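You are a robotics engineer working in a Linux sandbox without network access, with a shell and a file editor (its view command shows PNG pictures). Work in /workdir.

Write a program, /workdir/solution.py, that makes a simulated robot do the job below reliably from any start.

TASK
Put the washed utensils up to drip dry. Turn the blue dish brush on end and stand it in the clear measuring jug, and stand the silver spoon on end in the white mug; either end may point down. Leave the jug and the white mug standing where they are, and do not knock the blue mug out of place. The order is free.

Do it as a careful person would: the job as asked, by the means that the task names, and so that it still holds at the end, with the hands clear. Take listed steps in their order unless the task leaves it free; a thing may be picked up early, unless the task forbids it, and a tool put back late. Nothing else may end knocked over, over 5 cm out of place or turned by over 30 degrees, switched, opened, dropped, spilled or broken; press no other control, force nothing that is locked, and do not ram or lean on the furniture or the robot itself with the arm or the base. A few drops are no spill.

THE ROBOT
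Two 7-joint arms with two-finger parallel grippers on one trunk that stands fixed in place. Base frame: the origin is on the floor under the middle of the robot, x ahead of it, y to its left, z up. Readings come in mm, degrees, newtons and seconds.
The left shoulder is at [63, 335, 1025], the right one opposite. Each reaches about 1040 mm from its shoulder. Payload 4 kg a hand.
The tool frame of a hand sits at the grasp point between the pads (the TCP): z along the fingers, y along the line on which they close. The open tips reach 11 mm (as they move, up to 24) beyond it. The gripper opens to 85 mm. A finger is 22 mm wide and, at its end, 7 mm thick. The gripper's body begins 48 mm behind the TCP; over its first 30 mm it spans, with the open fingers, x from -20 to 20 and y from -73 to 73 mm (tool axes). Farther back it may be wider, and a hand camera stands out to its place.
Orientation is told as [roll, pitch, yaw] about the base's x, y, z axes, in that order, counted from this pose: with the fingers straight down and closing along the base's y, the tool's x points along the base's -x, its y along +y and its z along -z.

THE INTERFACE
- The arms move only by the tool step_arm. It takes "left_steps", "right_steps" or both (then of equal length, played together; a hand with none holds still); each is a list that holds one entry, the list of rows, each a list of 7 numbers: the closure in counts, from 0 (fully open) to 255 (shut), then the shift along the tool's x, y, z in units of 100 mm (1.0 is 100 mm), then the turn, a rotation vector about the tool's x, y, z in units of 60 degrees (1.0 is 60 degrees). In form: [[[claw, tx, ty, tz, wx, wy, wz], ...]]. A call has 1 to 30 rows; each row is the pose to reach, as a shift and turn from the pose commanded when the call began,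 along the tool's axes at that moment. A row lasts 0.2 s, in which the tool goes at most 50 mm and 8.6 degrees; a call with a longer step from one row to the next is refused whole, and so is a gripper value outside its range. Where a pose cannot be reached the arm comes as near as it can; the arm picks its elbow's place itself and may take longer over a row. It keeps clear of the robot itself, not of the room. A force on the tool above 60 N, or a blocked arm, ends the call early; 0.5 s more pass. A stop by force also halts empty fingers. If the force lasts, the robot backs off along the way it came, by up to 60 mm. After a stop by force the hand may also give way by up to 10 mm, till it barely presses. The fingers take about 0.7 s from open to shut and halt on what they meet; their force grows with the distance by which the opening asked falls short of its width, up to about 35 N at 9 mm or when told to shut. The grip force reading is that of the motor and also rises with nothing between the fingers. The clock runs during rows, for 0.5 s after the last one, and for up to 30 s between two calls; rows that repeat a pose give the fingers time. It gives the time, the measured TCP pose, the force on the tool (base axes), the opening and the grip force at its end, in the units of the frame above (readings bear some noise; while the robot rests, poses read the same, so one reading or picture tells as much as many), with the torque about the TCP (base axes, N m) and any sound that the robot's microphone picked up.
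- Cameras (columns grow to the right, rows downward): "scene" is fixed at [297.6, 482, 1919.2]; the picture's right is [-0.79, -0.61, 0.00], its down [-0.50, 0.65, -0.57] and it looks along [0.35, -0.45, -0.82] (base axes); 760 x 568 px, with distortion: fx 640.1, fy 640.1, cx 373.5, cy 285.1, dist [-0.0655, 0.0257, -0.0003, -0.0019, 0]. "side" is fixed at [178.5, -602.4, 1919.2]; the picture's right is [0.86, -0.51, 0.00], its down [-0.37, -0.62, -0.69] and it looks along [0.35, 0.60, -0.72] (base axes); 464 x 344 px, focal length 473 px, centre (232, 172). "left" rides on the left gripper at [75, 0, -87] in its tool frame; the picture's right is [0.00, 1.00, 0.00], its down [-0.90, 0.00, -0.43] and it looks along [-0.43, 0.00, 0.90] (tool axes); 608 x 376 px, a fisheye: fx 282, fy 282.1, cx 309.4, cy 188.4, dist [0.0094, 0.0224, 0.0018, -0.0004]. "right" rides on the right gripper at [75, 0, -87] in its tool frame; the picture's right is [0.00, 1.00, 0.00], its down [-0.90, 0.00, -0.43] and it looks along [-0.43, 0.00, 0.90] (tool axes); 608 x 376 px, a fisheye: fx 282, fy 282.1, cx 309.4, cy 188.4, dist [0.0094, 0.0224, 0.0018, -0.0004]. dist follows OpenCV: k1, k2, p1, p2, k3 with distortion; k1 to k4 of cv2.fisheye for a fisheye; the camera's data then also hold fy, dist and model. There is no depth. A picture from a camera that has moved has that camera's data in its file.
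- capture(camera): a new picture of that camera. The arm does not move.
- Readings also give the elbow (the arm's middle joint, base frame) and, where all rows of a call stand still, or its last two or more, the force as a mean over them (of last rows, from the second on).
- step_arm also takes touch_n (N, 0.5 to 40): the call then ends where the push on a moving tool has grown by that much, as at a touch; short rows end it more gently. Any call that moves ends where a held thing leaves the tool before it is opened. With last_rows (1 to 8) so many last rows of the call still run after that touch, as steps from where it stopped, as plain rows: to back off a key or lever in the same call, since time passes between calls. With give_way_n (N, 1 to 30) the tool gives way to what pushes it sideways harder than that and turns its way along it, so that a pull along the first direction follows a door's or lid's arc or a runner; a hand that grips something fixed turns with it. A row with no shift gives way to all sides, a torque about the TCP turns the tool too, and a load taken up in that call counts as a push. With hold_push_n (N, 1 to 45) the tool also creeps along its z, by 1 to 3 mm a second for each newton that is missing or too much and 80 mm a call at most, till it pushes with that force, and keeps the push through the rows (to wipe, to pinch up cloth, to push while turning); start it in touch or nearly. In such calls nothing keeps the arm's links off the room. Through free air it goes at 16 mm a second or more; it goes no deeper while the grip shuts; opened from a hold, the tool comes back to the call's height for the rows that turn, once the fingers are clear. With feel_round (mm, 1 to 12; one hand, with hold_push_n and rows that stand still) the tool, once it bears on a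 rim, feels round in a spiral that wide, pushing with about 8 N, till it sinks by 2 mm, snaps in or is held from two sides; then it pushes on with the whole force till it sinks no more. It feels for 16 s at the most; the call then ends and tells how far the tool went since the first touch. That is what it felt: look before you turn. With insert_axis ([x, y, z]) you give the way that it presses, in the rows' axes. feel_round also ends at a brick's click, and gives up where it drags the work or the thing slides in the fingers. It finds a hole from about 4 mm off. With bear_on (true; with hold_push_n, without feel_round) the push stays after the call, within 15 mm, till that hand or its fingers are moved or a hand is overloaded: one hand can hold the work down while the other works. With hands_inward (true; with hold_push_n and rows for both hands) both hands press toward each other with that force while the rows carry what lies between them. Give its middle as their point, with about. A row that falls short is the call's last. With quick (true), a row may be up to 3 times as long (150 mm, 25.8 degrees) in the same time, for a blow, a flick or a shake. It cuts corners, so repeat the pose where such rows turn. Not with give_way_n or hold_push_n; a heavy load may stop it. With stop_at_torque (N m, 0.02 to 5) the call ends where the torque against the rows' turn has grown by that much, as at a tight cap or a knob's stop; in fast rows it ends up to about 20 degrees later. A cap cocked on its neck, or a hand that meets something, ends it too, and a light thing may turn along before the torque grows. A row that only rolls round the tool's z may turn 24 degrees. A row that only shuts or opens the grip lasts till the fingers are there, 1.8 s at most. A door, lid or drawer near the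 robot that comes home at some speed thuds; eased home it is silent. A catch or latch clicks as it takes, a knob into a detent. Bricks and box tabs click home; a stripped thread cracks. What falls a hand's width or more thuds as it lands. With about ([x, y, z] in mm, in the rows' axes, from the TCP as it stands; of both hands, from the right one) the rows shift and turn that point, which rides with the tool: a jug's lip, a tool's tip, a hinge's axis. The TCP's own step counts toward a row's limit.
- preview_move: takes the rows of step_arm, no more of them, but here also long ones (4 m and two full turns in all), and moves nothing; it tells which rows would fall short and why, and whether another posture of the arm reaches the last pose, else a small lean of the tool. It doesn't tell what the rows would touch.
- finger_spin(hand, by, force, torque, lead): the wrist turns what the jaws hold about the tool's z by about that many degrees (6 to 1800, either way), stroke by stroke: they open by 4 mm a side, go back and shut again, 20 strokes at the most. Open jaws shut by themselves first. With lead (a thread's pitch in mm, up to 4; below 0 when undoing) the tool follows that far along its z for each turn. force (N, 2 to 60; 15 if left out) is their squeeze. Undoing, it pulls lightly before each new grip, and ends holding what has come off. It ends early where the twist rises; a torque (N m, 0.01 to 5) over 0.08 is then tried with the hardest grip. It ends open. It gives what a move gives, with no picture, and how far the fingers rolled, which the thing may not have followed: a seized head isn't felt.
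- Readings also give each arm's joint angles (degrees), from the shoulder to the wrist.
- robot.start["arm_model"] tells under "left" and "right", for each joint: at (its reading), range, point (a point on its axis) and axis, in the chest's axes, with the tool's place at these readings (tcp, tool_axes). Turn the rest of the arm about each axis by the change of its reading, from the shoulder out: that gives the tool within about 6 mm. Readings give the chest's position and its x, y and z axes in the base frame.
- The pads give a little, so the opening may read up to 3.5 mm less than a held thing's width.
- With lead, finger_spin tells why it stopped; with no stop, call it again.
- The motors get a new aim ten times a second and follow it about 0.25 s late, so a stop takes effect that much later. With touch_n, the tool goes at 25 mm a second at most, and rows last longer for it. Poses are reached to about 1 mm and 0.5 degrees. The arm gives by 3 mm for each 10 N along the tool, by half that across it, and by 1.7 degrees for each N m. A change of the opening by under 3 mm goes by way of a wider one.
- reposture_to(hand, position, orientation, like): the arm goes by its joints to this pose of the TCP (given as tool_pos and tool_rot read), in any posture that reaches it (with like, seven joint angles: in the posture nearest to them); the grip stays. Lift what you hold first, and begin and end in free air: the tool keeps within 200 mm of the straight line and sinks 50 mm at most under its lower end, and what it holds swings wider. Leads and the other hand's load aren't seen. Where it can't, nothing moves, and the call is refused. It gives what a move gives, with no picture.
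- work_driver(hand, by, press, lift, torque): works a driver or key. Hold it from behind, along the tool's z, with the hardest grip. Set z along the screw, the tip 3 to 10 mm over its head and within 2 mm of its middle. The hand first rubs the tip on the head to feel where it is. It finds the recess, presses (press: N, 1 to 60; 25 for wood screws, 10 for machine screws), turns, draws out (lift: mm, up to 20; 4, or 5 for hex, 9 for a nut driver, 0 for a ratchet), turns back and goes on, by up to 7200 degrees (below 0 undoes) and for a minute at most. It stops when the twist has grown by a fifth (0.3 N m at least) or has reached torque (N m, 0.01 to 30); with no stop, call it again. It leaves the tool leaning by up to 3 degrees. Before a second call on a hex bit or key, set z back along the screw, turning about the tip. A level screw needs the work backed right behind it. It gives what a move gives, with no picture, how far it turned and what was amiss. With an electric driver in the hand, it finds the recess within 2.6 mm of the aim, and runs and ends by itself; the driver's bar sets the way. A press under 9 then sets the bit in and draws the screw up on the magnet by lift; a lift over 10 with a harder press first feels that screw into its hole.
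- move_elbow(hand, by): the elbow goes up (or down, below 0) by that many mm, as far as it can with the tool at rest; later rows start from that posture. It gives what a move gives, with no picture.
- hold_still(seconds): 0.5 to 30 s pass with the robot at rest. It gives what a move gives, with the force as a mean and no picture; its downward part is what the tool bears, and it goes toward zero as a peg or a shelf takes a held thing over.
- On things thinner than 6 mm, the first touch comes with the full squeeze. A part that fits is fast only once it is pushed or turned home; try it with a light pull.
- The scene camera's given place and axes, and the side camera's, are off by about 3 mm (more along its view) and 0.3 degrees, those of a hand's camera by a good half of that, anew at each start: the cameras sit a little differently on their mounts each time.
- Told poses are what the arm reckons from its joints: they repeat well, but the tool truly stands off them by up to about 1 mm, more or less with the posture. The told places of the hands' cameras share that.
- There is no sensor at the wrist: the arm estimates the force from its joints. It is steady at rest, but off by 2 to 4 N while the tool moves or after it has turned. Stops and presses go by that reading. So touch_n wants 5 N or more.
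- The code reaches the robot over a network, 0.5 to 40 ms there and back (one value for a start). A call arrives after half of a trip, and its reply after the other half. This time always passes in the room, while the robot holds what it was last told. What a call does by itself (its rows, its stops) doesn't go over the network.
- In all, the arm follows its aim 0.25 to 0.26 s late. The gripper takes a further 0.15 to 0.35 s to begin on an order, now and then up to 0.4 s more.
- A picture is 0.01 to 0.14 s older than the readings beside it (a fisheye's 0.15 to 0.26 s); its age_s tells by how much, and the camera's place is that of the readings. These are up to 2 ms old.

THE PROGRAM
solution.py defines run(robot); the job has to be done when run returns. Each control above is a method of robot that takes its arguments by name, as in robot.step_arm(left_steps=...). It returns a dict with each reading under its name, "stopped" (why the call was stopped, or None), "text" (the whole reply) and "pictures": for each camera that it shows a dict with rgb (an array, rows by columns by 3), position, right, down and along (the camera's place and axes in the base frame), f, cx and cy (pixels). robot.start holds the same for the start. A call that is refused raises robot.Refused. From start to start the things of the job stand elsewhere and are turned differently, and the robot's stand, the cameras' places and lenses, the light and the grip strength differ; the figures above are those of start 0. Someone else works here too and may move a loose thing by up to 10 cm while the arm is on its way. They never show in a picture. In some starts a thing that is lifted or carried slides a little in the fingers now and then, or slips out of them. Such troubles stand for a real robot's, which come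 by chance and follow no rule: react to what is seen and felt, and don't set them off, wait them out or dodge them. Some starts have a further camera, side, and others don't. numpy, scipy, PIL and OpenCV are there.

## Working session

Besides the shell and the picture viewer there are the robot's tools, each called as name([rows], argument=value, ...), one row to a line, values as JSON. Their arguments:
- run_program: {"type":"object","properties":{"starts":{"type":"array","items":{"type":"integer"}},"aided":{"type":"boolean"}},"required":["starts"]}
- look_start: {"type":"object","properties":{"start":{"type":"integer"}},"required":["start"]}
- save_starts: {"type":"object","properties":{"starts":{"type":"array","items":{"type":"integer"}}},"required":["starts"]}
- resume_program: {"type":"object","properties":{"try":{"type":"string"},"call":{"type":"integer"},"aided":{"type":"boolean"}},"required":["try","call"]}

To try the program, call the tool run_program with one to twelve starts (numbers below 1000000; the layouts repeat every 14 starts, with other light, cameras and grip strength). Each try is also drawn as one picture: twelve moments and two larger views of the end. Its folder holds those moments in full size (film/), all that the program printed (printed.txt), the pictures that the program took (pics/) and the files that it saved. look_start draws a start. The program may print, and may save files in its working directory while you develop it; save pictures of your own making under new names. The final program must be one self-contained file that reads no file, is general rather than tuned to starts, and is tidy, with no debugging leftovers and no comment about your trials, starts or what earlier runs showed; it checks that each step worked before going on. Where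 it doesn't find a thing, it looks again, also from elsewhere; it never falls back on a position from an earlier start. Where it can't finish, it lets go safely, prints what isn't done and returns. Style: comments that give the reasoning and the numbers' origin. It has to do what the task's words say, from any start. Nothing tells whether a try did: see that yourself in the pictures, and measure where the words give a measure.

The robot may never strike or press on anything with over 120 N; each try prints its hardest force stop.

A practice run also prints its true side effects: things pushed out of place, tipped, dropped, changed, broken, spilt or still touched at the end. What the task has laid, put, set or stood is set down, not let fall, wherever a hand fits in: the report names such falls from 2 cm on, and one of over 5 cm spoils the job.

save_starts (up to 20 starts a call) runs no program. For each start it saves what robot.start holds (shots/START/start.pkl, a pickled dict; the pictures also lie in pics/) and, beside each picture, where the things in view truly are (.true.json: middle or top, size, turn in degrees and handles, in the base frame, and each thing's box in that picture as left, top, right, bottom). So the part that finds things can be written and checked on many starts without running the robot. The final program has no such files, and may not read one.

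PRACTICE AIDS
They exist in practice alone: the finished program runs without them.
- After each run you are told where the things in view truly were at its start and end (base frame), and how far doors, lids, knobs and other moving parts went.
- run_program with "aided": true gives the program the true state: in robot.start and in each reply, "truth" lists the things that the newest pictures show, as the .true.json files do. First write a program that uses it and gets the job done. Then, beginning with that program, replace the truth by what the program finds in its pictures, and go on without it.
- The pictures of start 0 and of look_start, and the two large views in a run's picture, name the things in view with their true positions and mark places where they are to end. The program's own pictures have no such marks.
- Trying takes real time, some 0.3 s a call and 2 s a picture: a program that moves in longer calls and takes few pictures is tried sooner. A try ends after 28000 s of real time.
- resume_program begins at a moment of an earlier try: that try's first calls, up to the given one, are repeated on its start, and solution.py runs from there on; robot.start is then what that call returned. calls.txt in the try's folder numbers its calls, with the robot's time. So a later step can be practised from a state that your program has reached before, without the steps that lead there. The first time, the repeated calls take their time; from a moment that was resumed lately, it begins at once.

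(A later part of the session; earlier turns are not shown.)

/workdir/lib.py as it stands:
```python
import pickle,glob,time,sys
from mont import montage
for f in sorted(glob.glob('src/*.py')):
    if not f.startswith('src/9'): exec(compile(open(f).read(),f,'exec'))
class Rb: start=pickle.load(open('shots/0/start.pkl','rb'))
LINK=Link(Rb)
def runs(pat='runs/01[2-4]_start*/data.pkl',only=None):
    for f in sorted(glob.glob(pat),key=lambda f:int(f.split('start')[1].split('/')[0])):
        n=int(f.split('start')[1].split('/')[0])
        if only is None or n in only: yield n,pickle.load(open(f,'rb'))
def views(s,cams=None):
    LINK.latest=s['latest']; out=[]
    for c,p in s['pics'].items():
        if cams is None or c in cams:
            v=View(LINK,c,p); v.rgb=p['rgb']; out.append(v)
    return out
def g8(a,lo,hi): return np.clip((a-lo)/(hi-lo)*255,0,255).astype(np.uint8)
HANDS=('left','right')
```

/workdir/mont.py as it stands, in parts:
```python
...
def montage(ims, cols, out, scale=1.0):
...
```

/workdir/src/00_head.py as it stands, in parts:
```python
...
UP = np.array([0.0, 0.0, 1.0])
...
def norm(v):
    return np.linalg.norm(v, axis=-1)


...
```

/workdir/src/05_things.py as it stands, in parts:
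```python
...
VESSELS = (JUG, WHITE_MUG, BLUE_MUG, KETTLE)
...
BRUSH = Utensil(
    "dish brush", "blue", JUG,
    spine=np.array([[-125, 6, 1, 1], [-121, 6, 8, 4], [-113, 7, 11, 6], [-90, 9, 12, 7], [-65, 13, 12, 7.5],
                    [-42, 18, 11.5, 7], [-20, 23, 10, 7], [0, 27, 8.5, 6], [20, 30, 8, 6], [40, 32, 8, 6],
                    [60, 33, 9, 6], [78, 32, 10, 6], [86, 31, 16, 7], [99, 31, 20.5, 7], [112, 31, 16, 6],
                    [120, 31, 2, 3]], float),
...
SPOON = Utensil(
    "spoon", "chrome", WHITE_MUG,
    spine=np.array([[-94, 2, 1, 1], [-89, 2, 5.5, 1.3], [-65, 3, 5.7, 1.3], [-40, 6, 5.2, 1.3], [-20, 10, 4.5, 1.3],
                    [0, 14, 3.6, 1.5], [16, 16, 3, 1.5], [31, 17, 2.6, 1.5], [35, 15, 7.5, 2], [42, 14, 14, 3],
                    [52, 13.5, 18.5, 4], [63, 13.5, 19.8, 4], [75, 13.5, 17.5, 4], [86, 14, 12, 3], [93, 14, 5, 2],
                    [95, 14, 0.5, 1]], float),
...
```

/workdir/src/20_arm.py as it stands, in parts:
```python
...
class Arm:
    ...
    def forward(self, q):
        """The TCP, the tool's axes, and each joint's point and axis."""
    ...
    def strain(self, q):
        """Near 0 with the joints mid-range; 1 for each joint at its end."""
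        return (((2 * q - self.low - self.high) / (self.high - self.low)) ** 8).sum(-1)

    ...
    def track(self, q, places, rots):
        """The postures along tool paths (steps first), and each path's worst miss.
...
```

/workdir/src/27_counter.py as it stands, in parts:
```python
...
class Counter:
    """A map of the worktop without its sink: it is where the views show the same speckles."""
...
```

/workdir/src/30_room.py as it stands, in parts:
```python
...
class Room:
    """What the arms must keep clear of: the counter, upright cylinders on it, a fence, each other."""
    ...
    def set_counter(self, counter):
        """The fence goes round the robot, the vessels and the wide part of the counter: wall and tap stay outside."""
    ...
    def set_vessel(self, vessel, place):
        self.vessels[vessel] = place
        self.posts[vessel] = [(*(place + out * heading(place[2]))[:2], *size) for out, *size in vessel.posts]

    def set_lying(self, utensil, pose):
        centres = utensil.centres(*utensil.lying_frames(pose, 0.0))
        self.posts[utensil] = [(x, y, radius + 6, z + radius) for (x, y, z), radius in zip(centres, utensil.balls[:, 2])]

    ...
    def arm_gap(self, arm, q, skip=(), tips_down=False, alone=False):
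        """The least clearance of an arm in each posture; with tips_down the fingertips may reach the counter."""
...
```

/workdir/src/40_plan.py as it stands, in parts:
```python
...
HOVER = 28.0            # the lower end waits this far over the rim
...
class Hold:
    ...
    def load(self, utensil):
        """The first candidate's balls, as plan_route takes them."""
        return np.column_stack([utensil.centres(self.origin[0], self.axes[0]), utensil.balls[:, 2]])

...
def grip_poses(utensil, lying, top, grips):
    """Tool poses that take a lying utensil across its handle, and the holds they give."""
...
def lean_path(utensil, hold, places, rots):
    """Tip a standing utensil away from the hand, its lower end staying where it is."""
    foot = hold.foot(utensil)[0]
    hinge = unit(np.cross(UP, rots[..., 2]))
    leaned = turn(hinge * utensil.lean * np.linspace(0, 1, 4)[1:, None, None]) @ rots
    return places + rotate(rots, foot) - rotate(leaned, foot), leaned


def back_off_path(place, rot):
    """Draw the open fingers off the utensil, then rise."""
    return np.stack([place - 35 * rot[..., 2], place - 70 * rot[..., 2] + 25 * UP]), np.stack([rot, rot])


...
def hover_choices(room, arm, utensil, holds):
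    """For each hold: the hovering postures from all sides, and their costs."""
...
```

run_program(starts=[42,44,45,46,47,48,49], aided=true)

```text
start 42: the program ran to its end; ended at 721 s after 385 calls; force stops 0; side effects: none; picture: runs/020_start42/film.png
truly, at the start (base frame, mm): dish brush middle [774.0, -145.0, 930.0], turned -151.0 degrees; measuring jug middle [835.0, 17.0, 982.0], turned 180.0 degrees; spoon middle [516.0, -35.0, 919.0], turned -66.0 degrees; mug middle [590.0, 177.0, 957.0], turned -60.0 degrees; mug middle [614.0, 316.0, 957.0], turned -18.0 degrees
truly, at the end (base frame, mm): dish brush middle [910.0, 27.0, 1026.0], turned 180.0 degrees; measuring jug middle [850.0, 25.0, 982.0], turned 177.0 degrees; spoon middle [602.0, 210.0, 993.0], turned -148.0 degrees; mug middle [590.0, 177.0, 957.0], turned -60.0 degrees; mug middle [614.0, 316.0, 957.0], turned -18.0 degrees
truly, parts that move: kettle lid turns from 0 (shut) to 82 (open) degrees: -0 at the start, -0 to -0 on the way, -0 at the end; kettle switch turns from 0 (shut) to 14 (open) degrees: 0 at the start, 0 to 0 on the way, 0 at the end; tap spout turns from 0 (shut) to 60 (open) degrees: 0 at the start, 0 to 0 on the way, 0 at the end; top sink unit drawer slides from 0 (shut) to 475 (open) mm: 0 at the start, 0 to 0 on the way, 0 at the end; second sink unit drawer slides from 0 (shut) to 475 (open) mm: 0 at the start, 0 to 0 on the way, 0 at the end
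   #4d 0.82e7 #4s 0.47e5 top910 #6d 0.73e6 WAY 8.8r x15 t-15 s-1 RELAY #7d 0.81e3 t80
Setback: the dish brush is no longer where it was
   #9d 0.78e5 WAY 8.4r x15 t-15 s-1 RELAY #10d 0.76e5 touch-20 top909.8 w18.7 free-1 t140
   #12d 0.78e3 WAY 4.0r x-53 t22 s-1 #13d 0.76e3 touch-20 top910.0 w24.8 STOP stopped in row 14 (right hand): the held thing left the tool t192
Setback: the dish brush slipped out of the fingers
   #15d 0.61e9r156 t210
Setback: neither arm has a clear way to the dish brush
   #17d 0.63e10r157 t234
Setback: neither arm has a clear way to the dish brush
   #18 vessel err white mug [4. 5.]
   #19s 0.40e2 WAY 2.8l x-26 t12 s1 #20s 0.44e3 touch-20 top910.0 w10.1 #21held1 0.75e2 d4/2 touch-18 #23st+1 0.41 t322
The spoon stands in the white mug.
   #25d 0.63e10r158 t334
Setback: neither arm has a clear way to the dish brush
   #27d 0.63e18r158 t349
Setback: neither arm has a clear way to the dish brush
   #29d 0.62e18r158 t361
Setback: neither arm has a clear way to the dish brush
   #31d 0.62e18r158 t375
Setback: neither arm has a clear way to the dish brush
   #33d 0.63e19r158 t388
Setback: neither arm has a clear way to the dish brush
   #35d 0.62e18r158 t403
Setback: neither arm has a clear way to the dish brush
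   #37d 0.64e18r156 t418
Setback: neither arm has a clear way to the dish brush
   #39d 0.63e19r158 t431
Setback: neither arm has a clear way to the dish brush
   #41d 0.61e19r158 t444
Setback: neither arm has a clear way to the dish brush
   #43d 0.62e19r158 WAY 23.3r x55 t22 s-1 #44d 0.63e14r156 touch-54 t485
Setback: a finger came down on something beside the dish brush
   #46d 0.68e13r158 WAY 11.7l x-30 t-30 s-1 RELAY #47d 0.72e11r159 touch-21 top910.0 w20.0 touch-14 t540
   #49d 0.71e1r146 WAY 4.3r x-53 t12 s-1 #50d 0.52e10r154 touch-19 top910.0 w20.9 #51held4 0.73e3 d13/12 #52held4 0.71e5 d10/24 free-1 t630
Setback: there is no clear way on with the dish brush
   #54d 0.61e11r108 WAY 4.3r x-53 t12 s-1 #55d 0.54e5r100 touch-21 top910.0 w16.0 #56held4 0.63e2 d8/6 touch-16 #58st+1 0.81 #58st-1 0.49 t715
The dish brush stands in the measuring jug.

start 44: the program ran to its end; ended at 349 s after 172 calls; force stops 0; side effects: none; picture: runs/020_start44/film.png
truly, at the start (base frame, mm): dish brush middle [648.0, 58.0, 930.0], turned -82.0 degrees; measuring jug middle [859.0, -160.0, 982.0], turned -104.0 degrees; spoon middle [538.0, -262.0, 919.0], turned 88.0 degrees; mug middle [522.0, 68.0, 957.0], turned 54.0 degrees; mug middle [533.0, 224.0, 957.0], turned -90.0 degrees
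truly, at the end (base frame, mm): dish brush middle [901.0, -140.0, 1034.0], turned -170.0 degrees; measuring jug middle [860.0, -160.0, 982.0], turned -104.0 degrees; spoon middle [536.0, 44.0, 992.0], turned 159.0 degrees; mug middle [521.0, 68.0, 957.0], turned 54.0 degrees; mug middle [533.0, 224.0, 957.0], turned -90.0 degrees
truly, parts that move: kettle lid turns from 0 (shut) to 82 (open) degrees: -0 at the start, -0 to -0 on the way, -0 at the end; kettle switch turns from 0 (shut) to 14 (open) degrees: 0 at the start, 0 to 0 on the way, 0 at the end; tap spout turns from 0 (shut) to 60 (open) degrees: 0 at the start, 0 to 0 on the way, 0 at the end; top sink unit drawer slides from 0 (shut) to 475 (open) mm: 0 at the start, 0 to 0 on the way, 0 at the end; second sink unit drawer slides from 0 (shut) to 475 (open) mm: 0 at the start, 0 to 0 on the way, 0 at the end
   #4d 0.88e3 #4s 0.37e3 top910 #6d 0.61e1 WAY 7.8l x15 t15 s1 RELAY #7d 0.65e2 touch-20 top909.6 w17.7 free-2 t110
   #9d 0.69e2 WAY 3.5r x-53 t12 s-1 #10d 0.60e3 touch-20 top910.0 w24.8 #11held4 0.64e2 d16/12 touch-16 #13st+1 0.86 #13st-1 0.48 t205
The dish brush stands in the measuring jug.
   #15s 0.47e2 WAY 3.1r x-26 t12 s1 #16s 0.41e1 touch-23 t258
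Setback: the spoon slipped out of the fingers
   #18s 0.41e5 WAY 3.1r x-26 t12 s1 #19s 0.40e3 touch-22 top910.0 w10.5 #20held1 0.74e1 d5/5 touch-13 #22st+1 0.51 t345
The spoon stands in the white mug.

start 45: the program ran to its end; ended at 244 s after 119 calls; force stops 0; side effects: none; picture: runs/020_start45/film.png
truly, at the start (base frame, mm): dish brush middle [616.0, -120.0, 930.0], turned -90.0 degrees; measuring jug middle [946.0, -172.0, 982.0], turned -64.0 degrees; spoon middle [541.0, -235.0, 919.0], turned 88.0 degrees; mug middle [519.0, 133.0, 957.0], turned -102.0 degrees; mug middle [561.0, 300.0, 957.0], turned 10.0 degrees
truly, at the end (base frame, mm): dish brush middle [976.0, -151.0, 1034.0], turned -173.0 degrees; measuring jug middle [946.0, -172.0, 982.0], turned -64.0 degrees; spoon middle [550.0, 150.0, 992.0], turned 176.0 degrees; mug middle [519.0, 133.0, 957.0], turned -102.0 degrees; mug middle [561.0, 300.0, 957.0], turned 10.0 degrees
truly, parts that move: kettle lid turns from 0 (shut) to 82 (open) degrees: -0 at the start, -0 to -0 on the way, -0 at the end; kettle switch turns from 0 (shut) to 14 (open) degrees: 0 at the start, 0 to 0 on the way, 0 at the end; tap spout turns from 0 (shut) to 60 (open) degrees: 0 at the start, 0 to 0 on the way, 0 at the end; top sink unit drawer slides from 0 (shut) to 475 (open) mm: 0 at the start, 0 to 0 on the way, 0 at the end; second sink unit drawer slides from 0 (shut) to 475 (open) mm: 0 at the start, 0 to 0 on the way, 0 at the end
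   #4d 0.85e3 #4s 0.31e1 top914 #6d 0.56e2 WAY 3.4r x-53 t12 s-1 #7d 0.56e2 touch-16 top910.0 w25.0 #8held4 0.63e4 d4/1 touch-16 #10st+1 0.83 #10st-1 0.47 t154
The dish brush stands in the measuring jug.
   #12s 0.39e2 WAY 3.0r x-26 t12 s1 #13s 0.26e1 touch-21 top910.0 w9.9 #14held1 0.66e2 d1/1 touch-17 #16st+1 0.47 t239
The spoon stands in the white mug.

start 46: the program ran to its end; ended at 542 s after 272 calls; force stops 0; side effects: none; picture: runs/020_start46/film.png
truly, at the start (base frame, mm): dish brush middle [662.0, -77.0, 930.0], turned -93.0 degrees; measuring jug middle [859.0, -78.0, 982.0], turned 160.0 degrees; spoon middle [548.0, -177.0, 919.0], turned 98.0 degrees; mug middle [552.0, 60.0, 957.0], turned -60.0 degrees; mug middle [612.0, 283.0, 957.0], turned -107.0 degrees
truly, at the end (base frame, mm): dish brush middle [908.0, -72.0, 1033.0], turned -151.0 degrees; measuring jug middle [859.0, -78.0, 982.0], turned 160.0 degrees; spoon middle [526.0, 79.0, 993.0], turned -4.0 degrees; mug middle [559.0, 61.0, 957.0], turned -69.0 degrees; mug middle [612.0, 283.0, 957.0], turned -107.0 degrees
truly, parts that move: kettle lid turns from 0 (shut) to 82 (open) degrees: -0 at the start, -0 to -0 on the way, -0 at the end; kettle switch turns from 0 (shut) to 14 (open) degrees: 0 at the start, 0 to 0 on the way, 0 at the end; top sink unit drawer slides from 0 (shut) to 475 (open) mm: 0 at the start, 0 to 0 on the way, 0 at the end; second sink unit drawer slides from 0 (shut) to 475 (open) mm: 0 at the start, 0 to 0 on the way, 0 at the end; tap spout turns from 0 (shut) to 60 (open) degrees: 0 at the start, 0 to 0 on the way, 0 at the end
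   #4d 0.79e2 #4s 0.54e3 top910 #6d 0.54e5 WAY 8.2l x-53 t12 s-1 #7d 0.66e7 touch-19 top909.8 w24.8 #8held4 0.67e4 d5/6 free-0 t132
Setback: there is no clear way on with the dish brush
   #10d 0.60e6 WAY 9.2l x15 t30 s1 RELAY #11d 0.58e4 touch-20 top909.9 w17.7 STOP stopped in row 8 (left hand): the held thing left the tool;  t183
Setback: the dish brush slipped out of the fingers
   #13d 0.65e5 WAY 8.5l x-53 t12 s-1 #14d 0.60e6 touch-20 STOP the arm fell short t236
Setback: the dish brush slipped out of the fingers
   #16d 0.62e5 WAY 9.2l x-53 t12 s-1 #17d 0.58e6 touch-20 top910.0 w24.8 #18held4 0.66e4 d6/4 free-0 t312
Setback: there is no clear way on with the dish brush
   #20s 0.48e2 WAY 3.0r x-26 t12 s1 #21s 0.39e2 touch-20 top910.3 w9.6 #22held1 0.55e8 d24/95 touch-19 #24st+1 0.53 t403
The spoon stands in the white mug.
   #26d 0.59e6 WAY 9.9r x15 t-30 s-1 RELAY #27d 0.63e6 touch-20 top910.2 w19.2 free-0 t457
   #29d 0.63e3 WAY 4.2r x-53 t12 s-1 #30d 0.54e3 touch-19 top910.2 w24.8 #31held4 0.51e6 d12/22 touch-18 #33st+1 0.83 #33st-1 0.47 t536
The dish brush stands in the measuring jug.

start 47: the program ran to its end; ended at 304 s after 160 calls; force stops 0; side effects: none; picture: runs/020_start47/film.png
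truly, at the start (base frame, mm): dish brush middle [646.0, -9.0, 930.0], turned 91.0 degrees; measuring jug middle [805.0, -11.0, 982.0], turned 75.0 degrees; spoon middle [539.0, -107.0, 919.0], turned 77.0 degrees; mug middle [520.0, 81.0, 957.0], turned 160.0 degrees; mug middle [562.0, 345.0, 957.0], turned 4.0 degrees
truly, at the end (base frame, mm): dish brush middle [833.0, -44.0, 1034.0], turned 148.0 degrees; measuring jug middle [805.0, -11.0, 982.0], turned 75.0 degrees; spoon middle [563.0, 67.0, 993.0], turned 161.0 degrees; mug middle [520.0, 81.0, 957.0], turned 160.0 degrees; mug middle [562.0, 345.0, 957.0], turned 4.0 degrees
truly, parts that move: kettle lid turns from 0 (shut) to 82 (open) degrees: -0 at the start, -0 to -0 on the way, -0 at the end; kettle switch turns from 0 (shut) to 14 (open) degrees: 0 at the start, 0 to 0 on the way, 0 at the end; top sink unit drawer slides from 0 (shut) to 475 (open) mm: 0 at the start, 0 to 0 on the way, 0 at the end; second sink unit drawer slides from 0 (shut) to 475 (open) mm: 0 at the start, 0 to 0 on the way, 0 at the end; tap spout turns from 0 (shut) to 60 (open) degrees: 0 at the start, 0 to 0 on the way, 0 at the end
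   #4d 0.83e3 #4s 0.51e2 top908 #6d 0.71e2 WAY 3.0r x-53 t22 s-1 #7d 0.71e11 t76
Setback: the dish brush is no longer where it was
   #9d 0.68e3 WAY 9.2r x-30 t15 s1 RELAY #10d 0.85e10 touch-22 top910.1 w24.4 free0 t127
   #12d 0.67e3 WAY 2.8r x-53 t12 s-1 #13d 0.66e10 touch-20 top910.1 w24.8 #14held4 0.72e8 d9/11 touch-22 #16st+1 0.80 #16st-1 0.45 t211
The dish brush stands in the measuring jug.
   #18s 0.47e2 WAY 3.0r x-26 t22 s1 #19s 0.42e2 touch-20 top910.1 w10.0 #20held1 0.71e1 d2/2 touch-19 norouter noroutel #22st+1 0.52 t300
The spoon stands in the white mug.

start 48: the program ran to its end; ended at 302 s after 149 calls; force stops 0; side effects: none; picture: runs/020_start48/film.png
truly, at the start (base frame, mm): dish brush middle [680.0, -39.0, 930.0], turned -90.0 degrees; measuring jug middle [861.0, -175.0, 982.0], turned -106.0 degrees; spoon middle [528.0, -68.0, 919.0], turned 111.0 degrees; mug middle [546.0, 128.0, 957.0], turned 168.0 degrees; mug middle [581.0, 265.0, 957.0], turned -46.0 degrees
truly, at the end (base frame, mm): dish brush middle [902.0, -151.0, 1034.0], turned -167.0 degrees; measuring jug middle [861.0, -175.0, 982.0], turned -106.0 degrees; spoon middle [589.0, 122.0, 993.0], turned 170.0 degrees; mug middle [545.0, 128.0, 957.0], turned 168.0 degrees; mug middle [581.0, 265.0, 957.0], turned -46.0 degrees
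truly, parts that move: kettle lid turns from 0 (shut) to 82 (open) degrees: -0 at the start, -0 to -0 on the way, -0 at the end; kettle switch turns from 0 (shut) to 14 (open) degrees: 0 at the start, 0 to 0 on the way, 0 at the end; tap spout turns from 0 (shut) to 60 (open) degrees: 0 at the start, 0 to 0 on the way, 0 at the end; top sink unit drawer slides from 0 (shut) to 475 (open) mm: 0 at the start, 0 to 0 on the way, 0 at the end; second sink unit drawer slides from 0 (shut) to 475 (open) mm: 0 at the start, 0 to 0 on the way, 0 at the end
   #4d 0.84e5 #4s 0.48e4 top910 #6d 0.72e4 WAY 7.5l x-30 t15 s1 RELAY #7d 0.68e2 touch-20 top909.6 w23.2 free1 t108
   #9d 0.62e3 WAY 3.1r x-53 t12 s-1 #10d 0.66e5 touch-20 top909.8 w24.8 #11held4 0.63e3 d0/5 touch-18 #13st+1 0.80 #13st-1 0.48 t210
The dish brush stands in the measuring jug.
   #15s 0.49e3 WAY 3.0r x-26 t22 s1 #16s 0.42e2 touch-20 top909.6 w9.9 #17held1 0.66e2 d2/4 touch-19 #19st+1 0.44 t299
The spoon stands in the white mug.

start 49: the program ran to its end; ended at 247 s after 119 calls; force stops 0; side effects: none; picture: runs/020_start49/film.png
truly, at the start (base frame, mm): dish brush middle [641.0, -120.0, 930.0], turned -90.0 degrees; measuring jug middle [983.0, -173.0, 982.0], turned -72.0 degrees; spoon middle [516.0, -198.0, 919.0], turned 85.0 degrees; mug middle [558.0, 133.0, 957.0], turned 27.0 degrees; mug middle [580.0, 257.0, 957.0], turned -9.0 degrees
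truly, at the end (base frame, mm): dish brush middle [1014.0, -152.0, 1033.0], turned -174.0 degrees; measuring jug middle [984.0, -173.0, 982.0], turned -73.0 degrees; spoon middle [567.0, 115.0, 993.0], turned 167.0 degrees; mug middle [558.0, 133.0, 957.0], turned 27.0 degrees; mug middle [580.0, 257.0, 957.0], turned -9.0 degrees
truly, parts that move: kettle lid turns from 0 (shut) to 82 (open) degrees: -0 at the start, -0 to -0 on the way, -0 at the end; kettle switch turns from 0 (shut) to 14 (open) degrees: 0 at the start, 0 to 0 on the way, 0 at the end; tap spout turns from 0 (shut) to 60 (open) degrees: 0 at the start, 0 to 0 on the way, 0 at the end; top sink unit drawer slides from 0 (shut) to 475 (open) mm: 0 at the start, 0 to 0 on the way, 0 at the end; second sink unit drawer slides from 0 (shut) to 475 (open) mm: 0 at the start, 0 to 0 on the way, 0 at the end
   #4d 0.78e2 #4s 0.41e3 top910 #6d 0.59e3 WAY 8.3r x-70 t2 s-1 #7d 0.58e1 touch-21 top910.2 w24.8 #8held4 0.69e3 d5/7 touch-15 #10st+1 0.88 #10st-1 0.46 t156
The dish brush stands in the measuring jug.
   #12s 0.49e2 WAY 3.0r x-26 t12 s1 #13s 0.46e2 touch-20 top909.9 w9.9 #14held1 0.66e2 d3/3 touch-19 norouter noroutel #16st+1 0.49 t242
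The spoon stands in the white mug.
```

View /workdir/runs/020_start42/film.png

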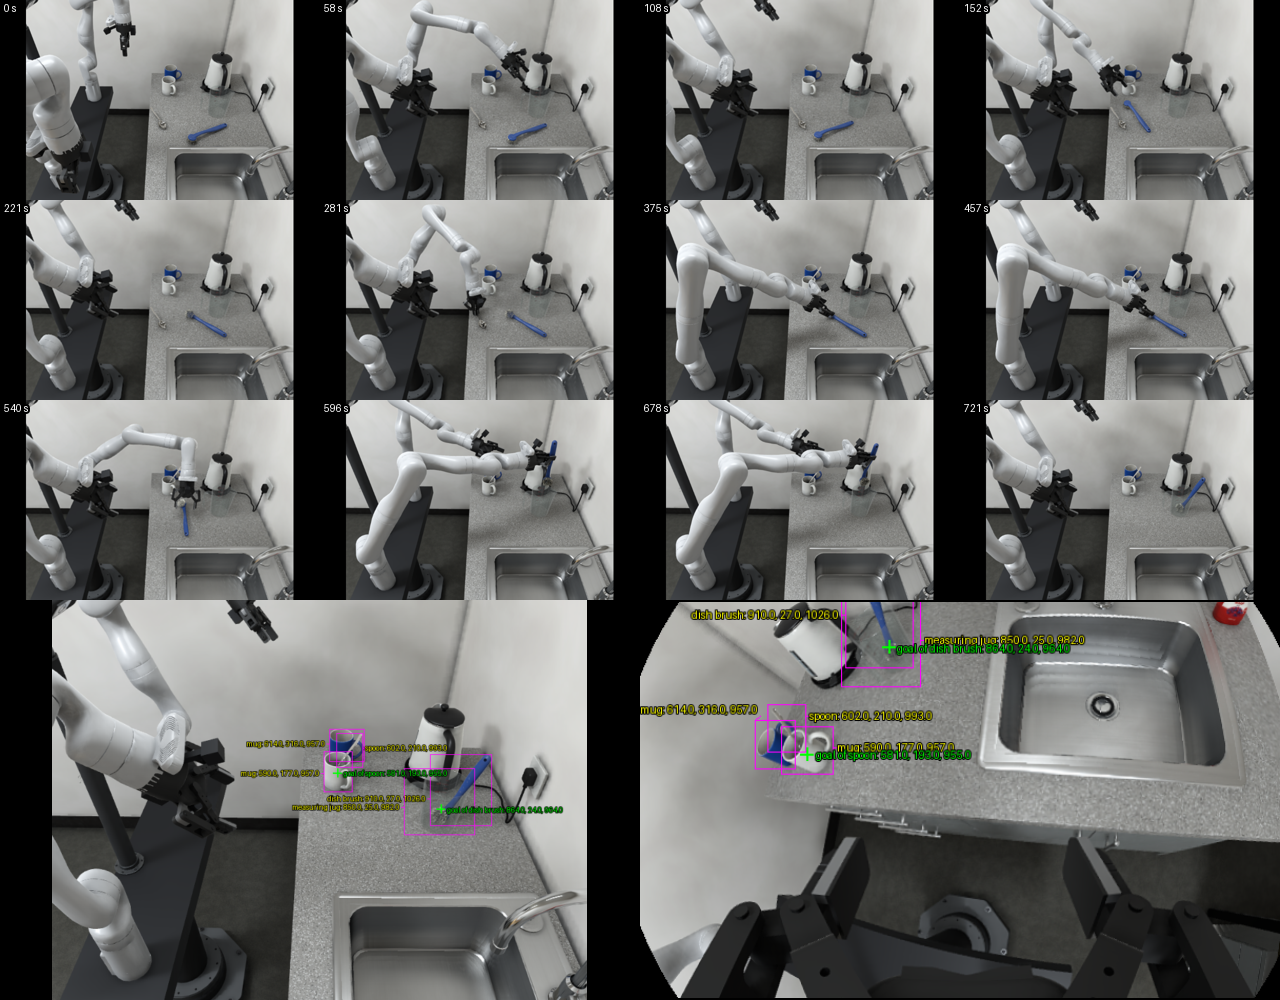

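```bash
cd /workdir; cat e19.py; cat mont.py; sed -n '1,400p' runs/020_start42/calls.txt | cut -c1-150 | sed -n '85,112p'
```

```text
from lib import *
def draw(v,u,o,R,col):
    x,z,hw,ht=u.stations.T
    for s in(1,-1):
        p=v.project(o+np.column_stack([x,s*hw,z])@R.T); cv2.polylines(v.im,[(p*2*8).astype(np.int32)],False,col,1,cv2.LINE_AA,3)
def crop(v,c,r=230):
    p=(v.project(np.array([c]))[0]*2).astype(int); return np.pad(v.im,((r,r),(r,r),(0,0)))[max(p[1],0):max(p[1],0)+2*r,max(p[0],0):max(p[0],0)+2*r]
class C:
    places=staticmethod(lambda a,b: grid(np.arange(480,1000,6),np.arange(-350,400,6))); inland=staticmethod(lambda p: np.full(p.shape[:-1],100.))
if __name__=='__main__':
  d=pickle.load(open(sys.argv[1],'rb')); ims=[]; u=BRUSH if sys.argv[2]=='b' else SPOON
  for i in eval(sys.argv[3]):
    s=d[i]; V=views(s); t=s['truth'][u.name]; true=np.array([*t['centre'][:2],np.radians(t['yaw']),0])
    W=V if u is BRUSH else [v.without([x for ve in VESSELS[1:] for x in vessel_solids(ve,910,s['vessels'][ve.name])]) for v in V]
    p,sc=find_lying(u,W,910,C); print(i,t['tilt'],((p-true)[:3]@turn(true[2]*UP)).round(2),np.degrees(p[3]).round(),round(sc,2))
    for v in sorted(V,key=lambda v:norm(v.eye-t['centre']))[:int(sys.argv[4])]:
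        v.im=cv2.resize(v.rgb[...,::-1],None,fx=2,fy=2,interpolation=cv2.INTER_CUBIC); draw(v,u,*u.lying_frames(p,910.),(0,255,0)); ims.append(crop(v,t['centre']))
  montage(ims,4,'v/a.png',.9)
import sys, cv2, numpy as np
def montage(ims, cols, out, scale=1.0):
    ims=[cv2.resize(i,None,fx=scale,fy=scale,interpolation=cv2.INTER_AREA if scale<1 else cv2.INTER_CUBIC) for i in ims]
    h=max(i.shape[0] for i in ims); w=max(i.shape[1] for i in ims)
    rows=(len(ims)+cols-1)//cols
    M=np.zeros((rows*h,cols*w,3),np.uint8)
    for k,i in enumerate(ims):
        if i.ndim==2: i=cv2.cvtColor(i,cv2.COLOR_GRAY2BGR)
        M[k//cols*h:k//cols*h+i.shape[0],k%cols*w:k%cols*w+i.shape[1]]=i
    cv2.imwrite(out,M)
if __name__=='__main__':
    out=sys.argv[1]; cols=int(sys.argv[2]); sc=float(sys.argv[3])
    montage([cv2.imread(f) for f in sys.argv[4:]],cols,out,sc)
85 181.9 s step_arm
86 183.4 s step_arm
87 184.5 s step_arm
88 188.2 s step_arm
89 189.7 s step_arm
90 191.0 s step_arm
91 192.5 s step_arm
92 196.8 s step_arm
93 200.2 s step_arm
94 201.2 s hold_still
95 201.2 s capture
96 205.1 s step_arm
97 209.0 s step_arm
98 210.0 s hold_still
99 210.0 s capture
100 210.0 s capture
101 210.1 s capture
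102 210.1 s capture
103 221.3 s step_arm
104 224.7 s step_arm
105 225.7 s hold_still
106 225.7 s capture
107 229.4 s step_arm
108 233.4 s step_arm
109 234.4 s hold_still
110 234.4 s capture
111 234.4 s capture
112 234.5 s capture
```

```bash
cd /workdir; cat > e20.py <<'E'
import pickle,sys,numpy as np
d=pickle.load(open(sys.argv[1],'rb')); last={}
for i,s in enumerate(d):
    out=''
    for n,t in s['truth'].items():
        v=np.array([*t['centre'],t['yaw'],t.get('tilt',0)],float)
        if n in sys.argv[2].split(',') and (n not in last or np.abs(v-last[n]).max()>1.6): out+=' %s %s'%(n,v.round().astype(int).tolist()); last[n]=v
    if out: print(i,s['tag'],round(s['latest']['time']),out)
E
python3 e20.py runs/020_start42/data.pkl "dish brush,measuring jug"; echo; python3 e20.py runs/020_start46/data.pkl "dish brush,white mug,spoon"; ls runs/020_start46; grep -n "" runs/020_start46/calls.txt | sed -n '108,122p' | cut -c1-200
```

```text
0 survey 13  dish brush [774, -145, 930, -151, 0] measuring jug [835, 17, 982, 180, 0]

0 survey 13  dish brush [662, -77, 930, -93, 0] spoon [548, -177, 919, 98, 0] white mug [552, 60, 957, -60, 0]
calls.txt
data.pkl
film
film.png
pics
printed.txt
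solution.py
108:108 232.1 s step_arm
109:109 233.6 s step_arm
110:110 234.6 s step_arm
111:111 236.1 s step_arm
112:112 240.1 s step_arm
113:113 244.0 s step_arm
114:114 245.0 s hold_still
115:115 245.0 s capture
116:116 247.1 s step_arm
117:117 248.2 s hold_still
118:118 248.2 s capture
119:119 248.2 s capture
120:120 248.2 s capture
121:121 248.3 s capture
122:122 260.1 s step_armTraceback (most recent call last):
  File "/workdir/e20.py", line 6, in <module>
    v=np.array([*t['centre'],t['yaw'],t.get('tilt',0)],float)
                             ~^^^^^^^
KeyError: 'yaw'
Traceback (most recent call last):
  File "/workdir/e20.py", line 6, in <module>
    v=np.array([*t['centre'],t['yaw'],t.get('tilt',0)],float)
                             ~^^^^^^^
KeyError: 'yaw'
```

```bash
cd /workdir; sed -i "s/t\['yaw'\],/t.get('yaw',0),/" e20.py; python3 e20.py runs/020_start42/data.pkl "dish brush,measuring jug"; echo; python3 e20.py runs/020_start46/data.pkl "dish brush,white mug,spoon"; python3 -c "
import pickle
d=pickle.load(open('runs/020_start46/data.pkl','rb')); print(d[22]['truth']['spoon']); print(d[22]['latest'].keys())"
```

```text
0 survey 13  dish brush [774, -145, 930, -151, 0] measuring jug [835, 17, 982, 180, 0]
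7 take 80  dish brush [707, -129, 930, -151, 0]
11 locate_vessel 149  dish brush [621, -29, 930, 120, 0]
14 locate_vessel 201  dish brush [771, -83, 923, 143, 138] measuring jug [838, 18, 982, 179, 0]
44 take 471  measuring jug [850, 25, 982, 177, 0]
48 locate_vessel 550  dish brush [665, -39, 923, 95, 138]
51 line_up 596  dish brush [865, 29, 1219, -36, 92]
52 line_up 609  dish brush [870, 30, 1205, -31, 92]
53 locate_vessel 635  dish brush [664, -39, 927, 97, 96]
56 line_up 678  dish brush [863, 39, 1206, 109, 87]
57 lower 696  dish brush [866, 31, 1039, -110, 91]
58 stands 715  dish brush [910, 27, 1026, 180, 108]

0 survey 13  dish brush [662, -77, 930, -93, 0] spoon [548, -177, 919, 98, 0] white mug [552, 60, 957, -60, 0]
8 line_up 110  dish brush [875, -87, 1201, -39, 97]
9 locate_vessel 140  dish brush [660, -78, 930, -94, 4]
12 locate_vessel 192  dish brush [630, -40, 930, -118, 0]
15 locate_vessel 245  dish brush [632, -38, 930, -120, 4] spoon [546, -177, 919, 98, 14]
18 line_up 292  dish brush [873, -88, 1199, -40, 96]
19 locate_vessel 321  dish brush [628, -41, 930, -121, 0]
22 line_up 371  dish brush [630, -42, 930, -120, 4] spoon [543, 82, 1127, 81, 100]
23 lower 384  spoon [546, 76, 1009, -7, 90] white mug [555, 61, 957, -68, 0]
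24 stands 403  spoon [526, 79, 993, -4, 55] white mug [559, 61, 957, -69, 0]
28 locate_vessel 461  dish brush [602, -126, 930, 151, 0]
31 line_up 501  dish brush [870, -85, 1210, 21, 95]
32 lower 519  dish brush [869, -88, 1039, -74, 90]
33 stands 536  dish brush [908, -72, 1033, -151, 66]
{'name': 'spoon', 'centre': [543.0, 82.0, 1127.0], 'size': [189.0, 39.0, 18.0], 'yaw': 81.0, 'tilt': 100, 'foot_top_z': [1032.0, 1222.0], 'handles': [[542.0, 78.0, 1153.0]]}
dict_keys(['stopped', 'text', 'time', 'left_tool_pos', 'left_tool_rot', 'left_contact_force', 'left_mean force', 'left_wrist_torque', 'left_gripper_width', 'left_finger_force', 'left_joint angles', 'left_elbow', 'right_tool_pos', 'right_tool_rot', 'right_contact_force', 'right_mean force', 'right_wrist_torque', 'right_gripper_width', 'right_finger_force', 'right_joint angles', 'right_elbow', 'chest position', 'chest axes'])
```

```bash
cd /workdir; cat > e21.py <<'E'
from lib import *
d=pickle.load(open('runs/020_start42/data.pkl','rb'))
for i in (4,13,14,42,43,44,45,46):
    s=d[i]; print(i,s['tag'],{k:(v[:2].round().tolist(),round(np.degrees(v[2]))) for k,v in s['vessels'].items()}, s['truth']['measuring jug']['centre'], s['latest']['right_tool_pos'],s['latest']['right_tool_rot'], s['latest']['left_tool_pos'])
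ims=[d[i]['pics'][c]['rgb'][...,::-1] for i in (43,44) for c in ('scene',)]+[d[44]['pics']['right']['rgb'][...,::-1],d[43]['pics']['left']['rgb'][...,::-1]]
montage(ims,2,'v/a.png',1)
E
python3 e21.py
```

```text
4 survey {} [835.0, 17.0, 982.0] [580.1, -92.9, 1255.1] [-3.7, 37.5, -136.6] [387.2, 351.0, 1314.9]
13 take {'measuring jug': ([852.0, 19.0], 180), 'white mug': ([584.0, 197.0], 297), 'blue mug': ([598.0, 327.0], 342), 'kettle': ([889.0, 246.0], 267)} [835.0, 17.0, 982.0] [652.0, -78.1, 992.2] [-0.1, -21.9, 120.7] [386.5, 351.5, 1315.9]
14 locate_vessel {'measuring jug': ([852.0, 19.0], 180), 'white mug': ([584.0, 197.0], 297), 'blue mug': ([598.0, 327.0], 342), 'kettle': ([889.0, 246.0], 267)} [838.0, 18.0, 982.0] [381.6, -353.3, 1316.4] [-20.9, 37.7, 175.2] [755.9, 56.9, 1132.1]
42 locate_vessel {'measuring jug': ([855.0, 20.0], 180), 'white mug': ([585.0, 198.0], 297), 'blue mug': ([598.0, 327.0], 342), 'kettle': ([889.0, 246.0], 267)} [838.0, 18.0, 982.0] [761.1, -21.6, 1131.5] [0.2, 50.2, -156.2] [385.9, 351.6, 1314.1]
43 locate {'measuring jug': ([859.0, 20.0], 180), 'white mug': ([585.0, 198.0], 297), 'blue mug': ([598.0, 327.0], 342), 'kettle': ([889.0, 246.0], 267)} [838.0, 18.0, 982.0] [663.4, -105.5, 1058.9] [-0.1, 50.8, -159.0] [385.8, 351.6, 1314.1]
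44 take {'measuring jug': ([859.0, 20.0], 180), 'white mug': ([585.0, 198.0], 297), 'blue mug': ([598.0, 327.0], 342), 'kettle': ([889.0, 246.0], 267)} [850.0, 25.0, 982.0] [713.1, -23.8, 991.4] [-0.2, -22.0, -39.6] [385.8, 351.6, 1314.1]
45 locate_vessel {'measuring jug': ([859.0, 20.0], 180), 'white mug': ([585.0, 198.0], 297), 'blue mug': ([598.0, 327.0], 342), 'kettle': ([889.0, 246.0], 267)} [850.0, 25.0, 982.0] [765.4, -21.7, 1132.8] [0.1, 50.2, -156.2] [385.8, 351.7, 1314.1]
46 locate {'measuring jug': ([870.0, 27.0], 180), 'white mug': ([585.0, 198.0], 297), 'blue mug': ([598.0, 327.0], 342), 'kettle': ([889.0, 246.0], 267)} [850.0, 25.0, 982.0] [663.6, -108.5, 1058.9] [0.3, 50.8, -159.4] [385.8, 351.7, 1314.1]
```

View /workdir/v/a.png

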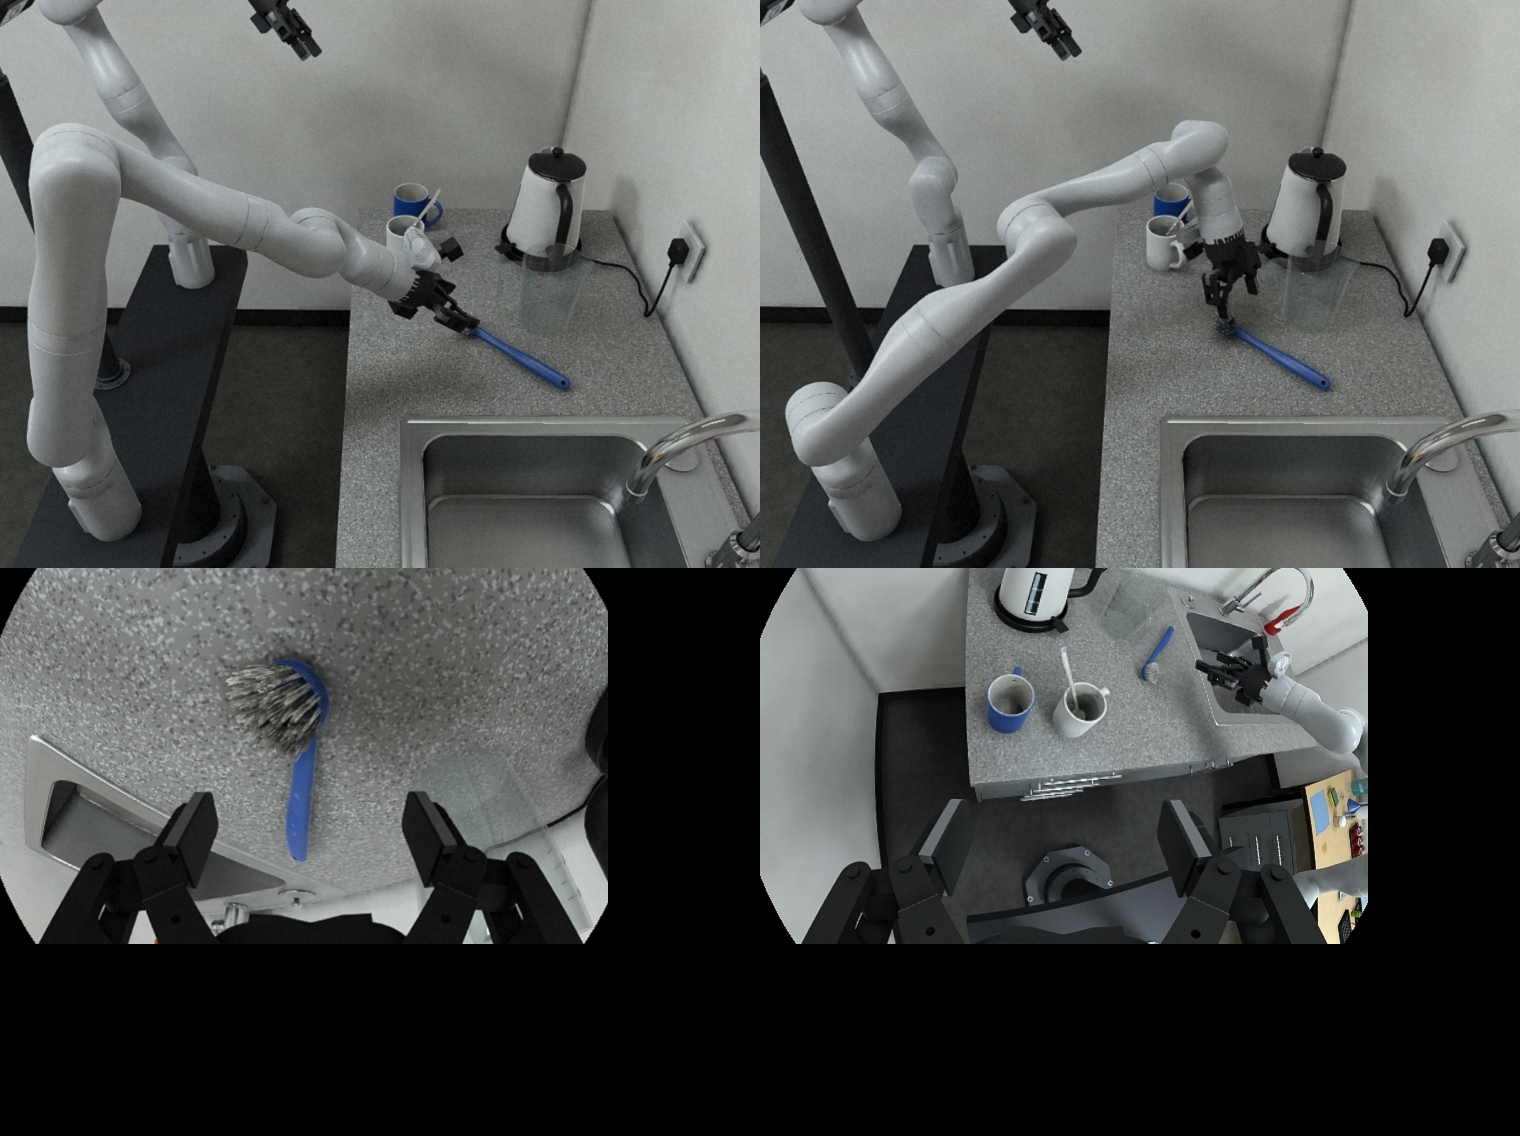

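```bash
cd /workdir; cat > t6.py <<'E'
from lib import *
import itertools
VS={v.name:v for v in VESSELS}
def build(d,i):
    V=[v for s in d if s['tag']=='survey' for v in views(s)]; s=d[i]; LINK.latest=s['latest']
    T=d[0]['truth']; mid=np.mean([T[k]['centre'] for k in('dish brush','blue mug','measuring jug')],0); mid[2]=912
    C=Counter(V,mid); room=Room(LINK); room.top=910
    for n,p in s['vessels'].items(): room.set_vessel(VS[n],p)
    room.set_counter(C); L={u:s['lying'][u.name] for u in (BRUSH,SPOON)}
    for u in L: room.set_lying(u,L[u])
    return room,L
if __name__=='__main__':
  for f,i,a,grip in (('020_start46',8,0,-53),('020_start46',18,0,-53),('020_start42',52,1,-53)):
    d=pickle.load(open('runs/%s/data.pkl'%f,'rb')); room,L=build(d,i); arm=LINK.arms[a]; u=BRUSH
    room.posts.pop(u); t=d[i]['truth'][u.name]; place,rot=arm.pose
    print(f,i,np.degrees(arm.joints).round(),np.degrees(arm.high).round(),place,rot[:,2].round(2))
    # nominal hold from a lying pose, pitched
    for pitch in (0,6,-6,12,-12):
        g=np.array([grip,1,np.radians(12+pitch),-1,0]); hold=grip_poses(u,L[u]*[1,1,1,0],910,g)[2]
        (q,),(c,)=hover_choices(room,arm,u,hold); print(pitch,c.round(1)[np.isfinite(c)],np.arange(-120,121,10)[np.isfinite(c)])
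        if pitch in(0,6,-6):
          for k in (10,12,14):
            places,rots=arm.forward(q[k:k+1])[:2]
            down = places - np.linspace(0, HOVER + 138, 6)[:, None, None] * UP, np.stack([rots] * 6)
            lean = lean_path(u, hold, down[0][-1], rots); back = back_off_path(lean[0][-1], lean[1][-1])
            P,R=(np.concatenate(parts) for parts in zip(down, lean, back)); post,miss=arm.track(q[k:k+1],P,R)
            print('   ',k*10-120,'miss',norm(arm.forward(post)[0]-P)[:,0].round(),'gap',room.arm_gap(arm,post,(u,),alone=True)[:,0].round(),'strain',arm.strain(post).max().round(2))
E
python3 t6.py
```

```text
020_start46 8 [ 13.  46. -23.  48. -22.  12.  38.] [175. 126. 175. 145. 175. 117. 175.] [ 863.8  -77.6 1263.5] [ 0.78 -0.6  -0.18]
0 [2.8] [-10]
    -20 miss [0. 0. 0. 0. 0. 0. 0. 0. 1. 0. 0.] gap [63. 63. 63. 47. 27. 19. 19. 24. 20. 38. 53.] strain 0.64
    0 miss [0. 0. 0. 0. 0. 0. 0. 0. 0. 0. 0.] gap [63. 63. 63. 63. 34.  4. 10. 20. 21. 38. 63.] strain 0.04
    20 miss [0. 0. 0. 0. 0. 0. 0. 0. 1. 0. 0.] gap [63. 63. 63. 63. 35.  7. 11. 20. 20. 38. 63.] strain 0.53
6 [] []
    -20 miss [  0.   0.   0.   0.   0.   0.   0.   0. 197.  99.  29.] gap [ 63.  63.  63.  54.  31.  23.  28.  26. -42. -50.  43.] strain 0.9
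    0 miss [  0.   0.   0.   0.   0.   0.   0.   0. 131.   0.   0.] gap [ 63.  63.  63.  63.  46.  16.  23.  26. -52.  42.  63.] strain 0.9
    20 miss [  0.   0.   0.   0.   0.   0.   0.   0. 219.  34.  15.] gap [ 63.  63.  63.  63.  48.  18.  24.  26. -53.   8.  63.] strain 0.89
-6 [] []
    -20 miss [0. 0. 0. 0. 0. 0. 0. 0. 0. 0. 0.] gap [63. 63. 63. 41. 24. 11.  9. 12. 14. 34. 40.] strain 0.04
    0 miss [0. 0. 0. 0. 0. 0. 0. 0. 0. 0. 0.] gap [63. 63. 63. 53. 21. -8. -3.  7. 14. 30. 60.] strain 0.01
    20 miss [0. 0. 0. 0. 0. 0. 0. 0. 0. 0. 0.] gap [63. 63. 63. 54. 23. -3. -1.  7. 14. 31. 63.] strain 0.03
12 [] []
-12 [] []
020_start46 18 [ 13.  46. -23.  47. -24.  13.  40.] [175. 126. 175. 145. 175. 117. 175.] [ 863.1  -79.6 1264.4] [ 0.78 -0.6  -0.18]
0 [2.8] [-10]
    -20 miss [0. 0. 0. 0. 0. 0. 0. 0. 1. 0. 0.] gap [63. 63. 63. 48. 29. 19. 19. 24. 20. 38. 54.] strain 0.66
    0 miss [0. 0. 0. 0. 0. 0. 0. 0. 0. 0. 0.] gap [63. 63. 63. 63. 34.  4. 10. 20. 21. 38. 63.] strain 0.04
    20 miss [0. 0. 0. 0. 0. 0. 0. 0. 1. 0. 0.] gap [63. 63. 63. 63. 35.  7. 11. 20. 20. 38. 63.] strain 0.54
6 [] []
    -20 miss [  0.   0.   0.   0.   0.   0.   0.   0. 197. 102.  30.] gap [ 63.  63.  63.  55.  33.  25.  28.  26. -42. -50.  43.] strain 0.9
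    0 miss [  0.   0.   0.   0.   0.   0.   0.   0. 131.   0.   0.] gap [ 63.  63.  63.  63.  46.  16.  23.  26. -53.  42.  63.] strain 0.9
    20 miss [  0.   0.   0.   0.   0.   0.   0.   0. 219.  36.  17.] gap [ 63.  63.  63.  63.  48.  18.  24.  26. -53.   6.  63.] strain 0.89
-6 [] []
    -20 miss [0. 0. 0. 0. 0. 0. 0. 0. 0. 0. 0.] gap [63. 63. 63. 43. 26. 11.  9. 13. 14. 34. 41.] strain 0.04
    0 miss [0. 0. 0. 0. 0. 0. 0. 0. 0. 0. 0.] gap [63. 63. 63. 53. 21. -8. -3.  7. 14. 30. 61.] strain 0.01
    20 miss [0. 0. 0. 0. 0. 0. 0. 0. 0. 0. 0.] gap [63. 63. 63. 54. 23. -3. -1.  7. 14. 31. 63.] strain 0.03
12 [] []
-12 [] []
020_start42 52 [  0.  44. -40.  62.  -1.  -1.  23.] [175. 126. 175. 145. 175. 117. 175.] [ 858.7   19.4 1250.8] [ 0.82  0.56 -0.12]
0 [2.8 2.3 2.5] [-10   0  10]
    -20 miss [0. 0. 0. 0. 0. 0. 0. 0. 0. 0. 0.] gap [63. 63. 63. 49. 33.  3. 10. 17.  7. 22. 44.] strain 0.01
    0 miss [0. 0. 0. 0. 0. 0. 0. 0. 0. 0. 0.] gap [63. 63. 63. 53. 40. 16. 17. 21. 11. 27. 53.] strain 0.0
    20 miss [0. 0. 0. 0. 0. 0. 0. 0. 0. 0. 0.] gap [63. 63. 63. 59. 47. 28. 27. 18.  5. 29. 62.] strain 0.02
6 [3.7 2.5 2.5 2.7] [-20 -10   0  10]
    -20 miss [0. 0. 0. 0. 0. 0. 0. 0. 0. 0. 0.] gap [63. 63. 63. 50. 35. 15. 23. 17.  7. 21. 47.] strain 0.28
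    0 miss [0. 0. 0. 0. 0. 0. 0. 0. 0. 0. 0.] gap [63. 63. 63. 54. 40. 26. 28. 21. 11. 26. 53.] strain 0.03
    20 miss [0. 0. 0. 0. 0. 0. 0. 0. 0. 0. 0.] gap [63. 63. 63. 60. 48. 28. 28. 18.  6. 28. 61.] strain 0.29
-6 [3.  2.6] [ 0 10]
    -20 miss [0. 0. 0. 0. 0. 0. 0. 0. 0. 0. 0.] gap [63. 63. 63. 49. 20. -9. -3.  7.  8. 23. 42.] strain 0.03
    0 miss [0. 0. 0. 0. 0. 0. 0. 0. 0. 0. 0.] gap [63. 63. 63. 52. 29.  8.  6. 11. 12. 28. 52.] strain 0.0
    20 miss [0. 0. 0. 0. 0. 0. 0. 0. 0. 0. 0.] gap [63. 63. 63. 41. 25. 14. 19. 14.  5. 30. 62.] strain 0.04
12 [] []
-12 [] []
```

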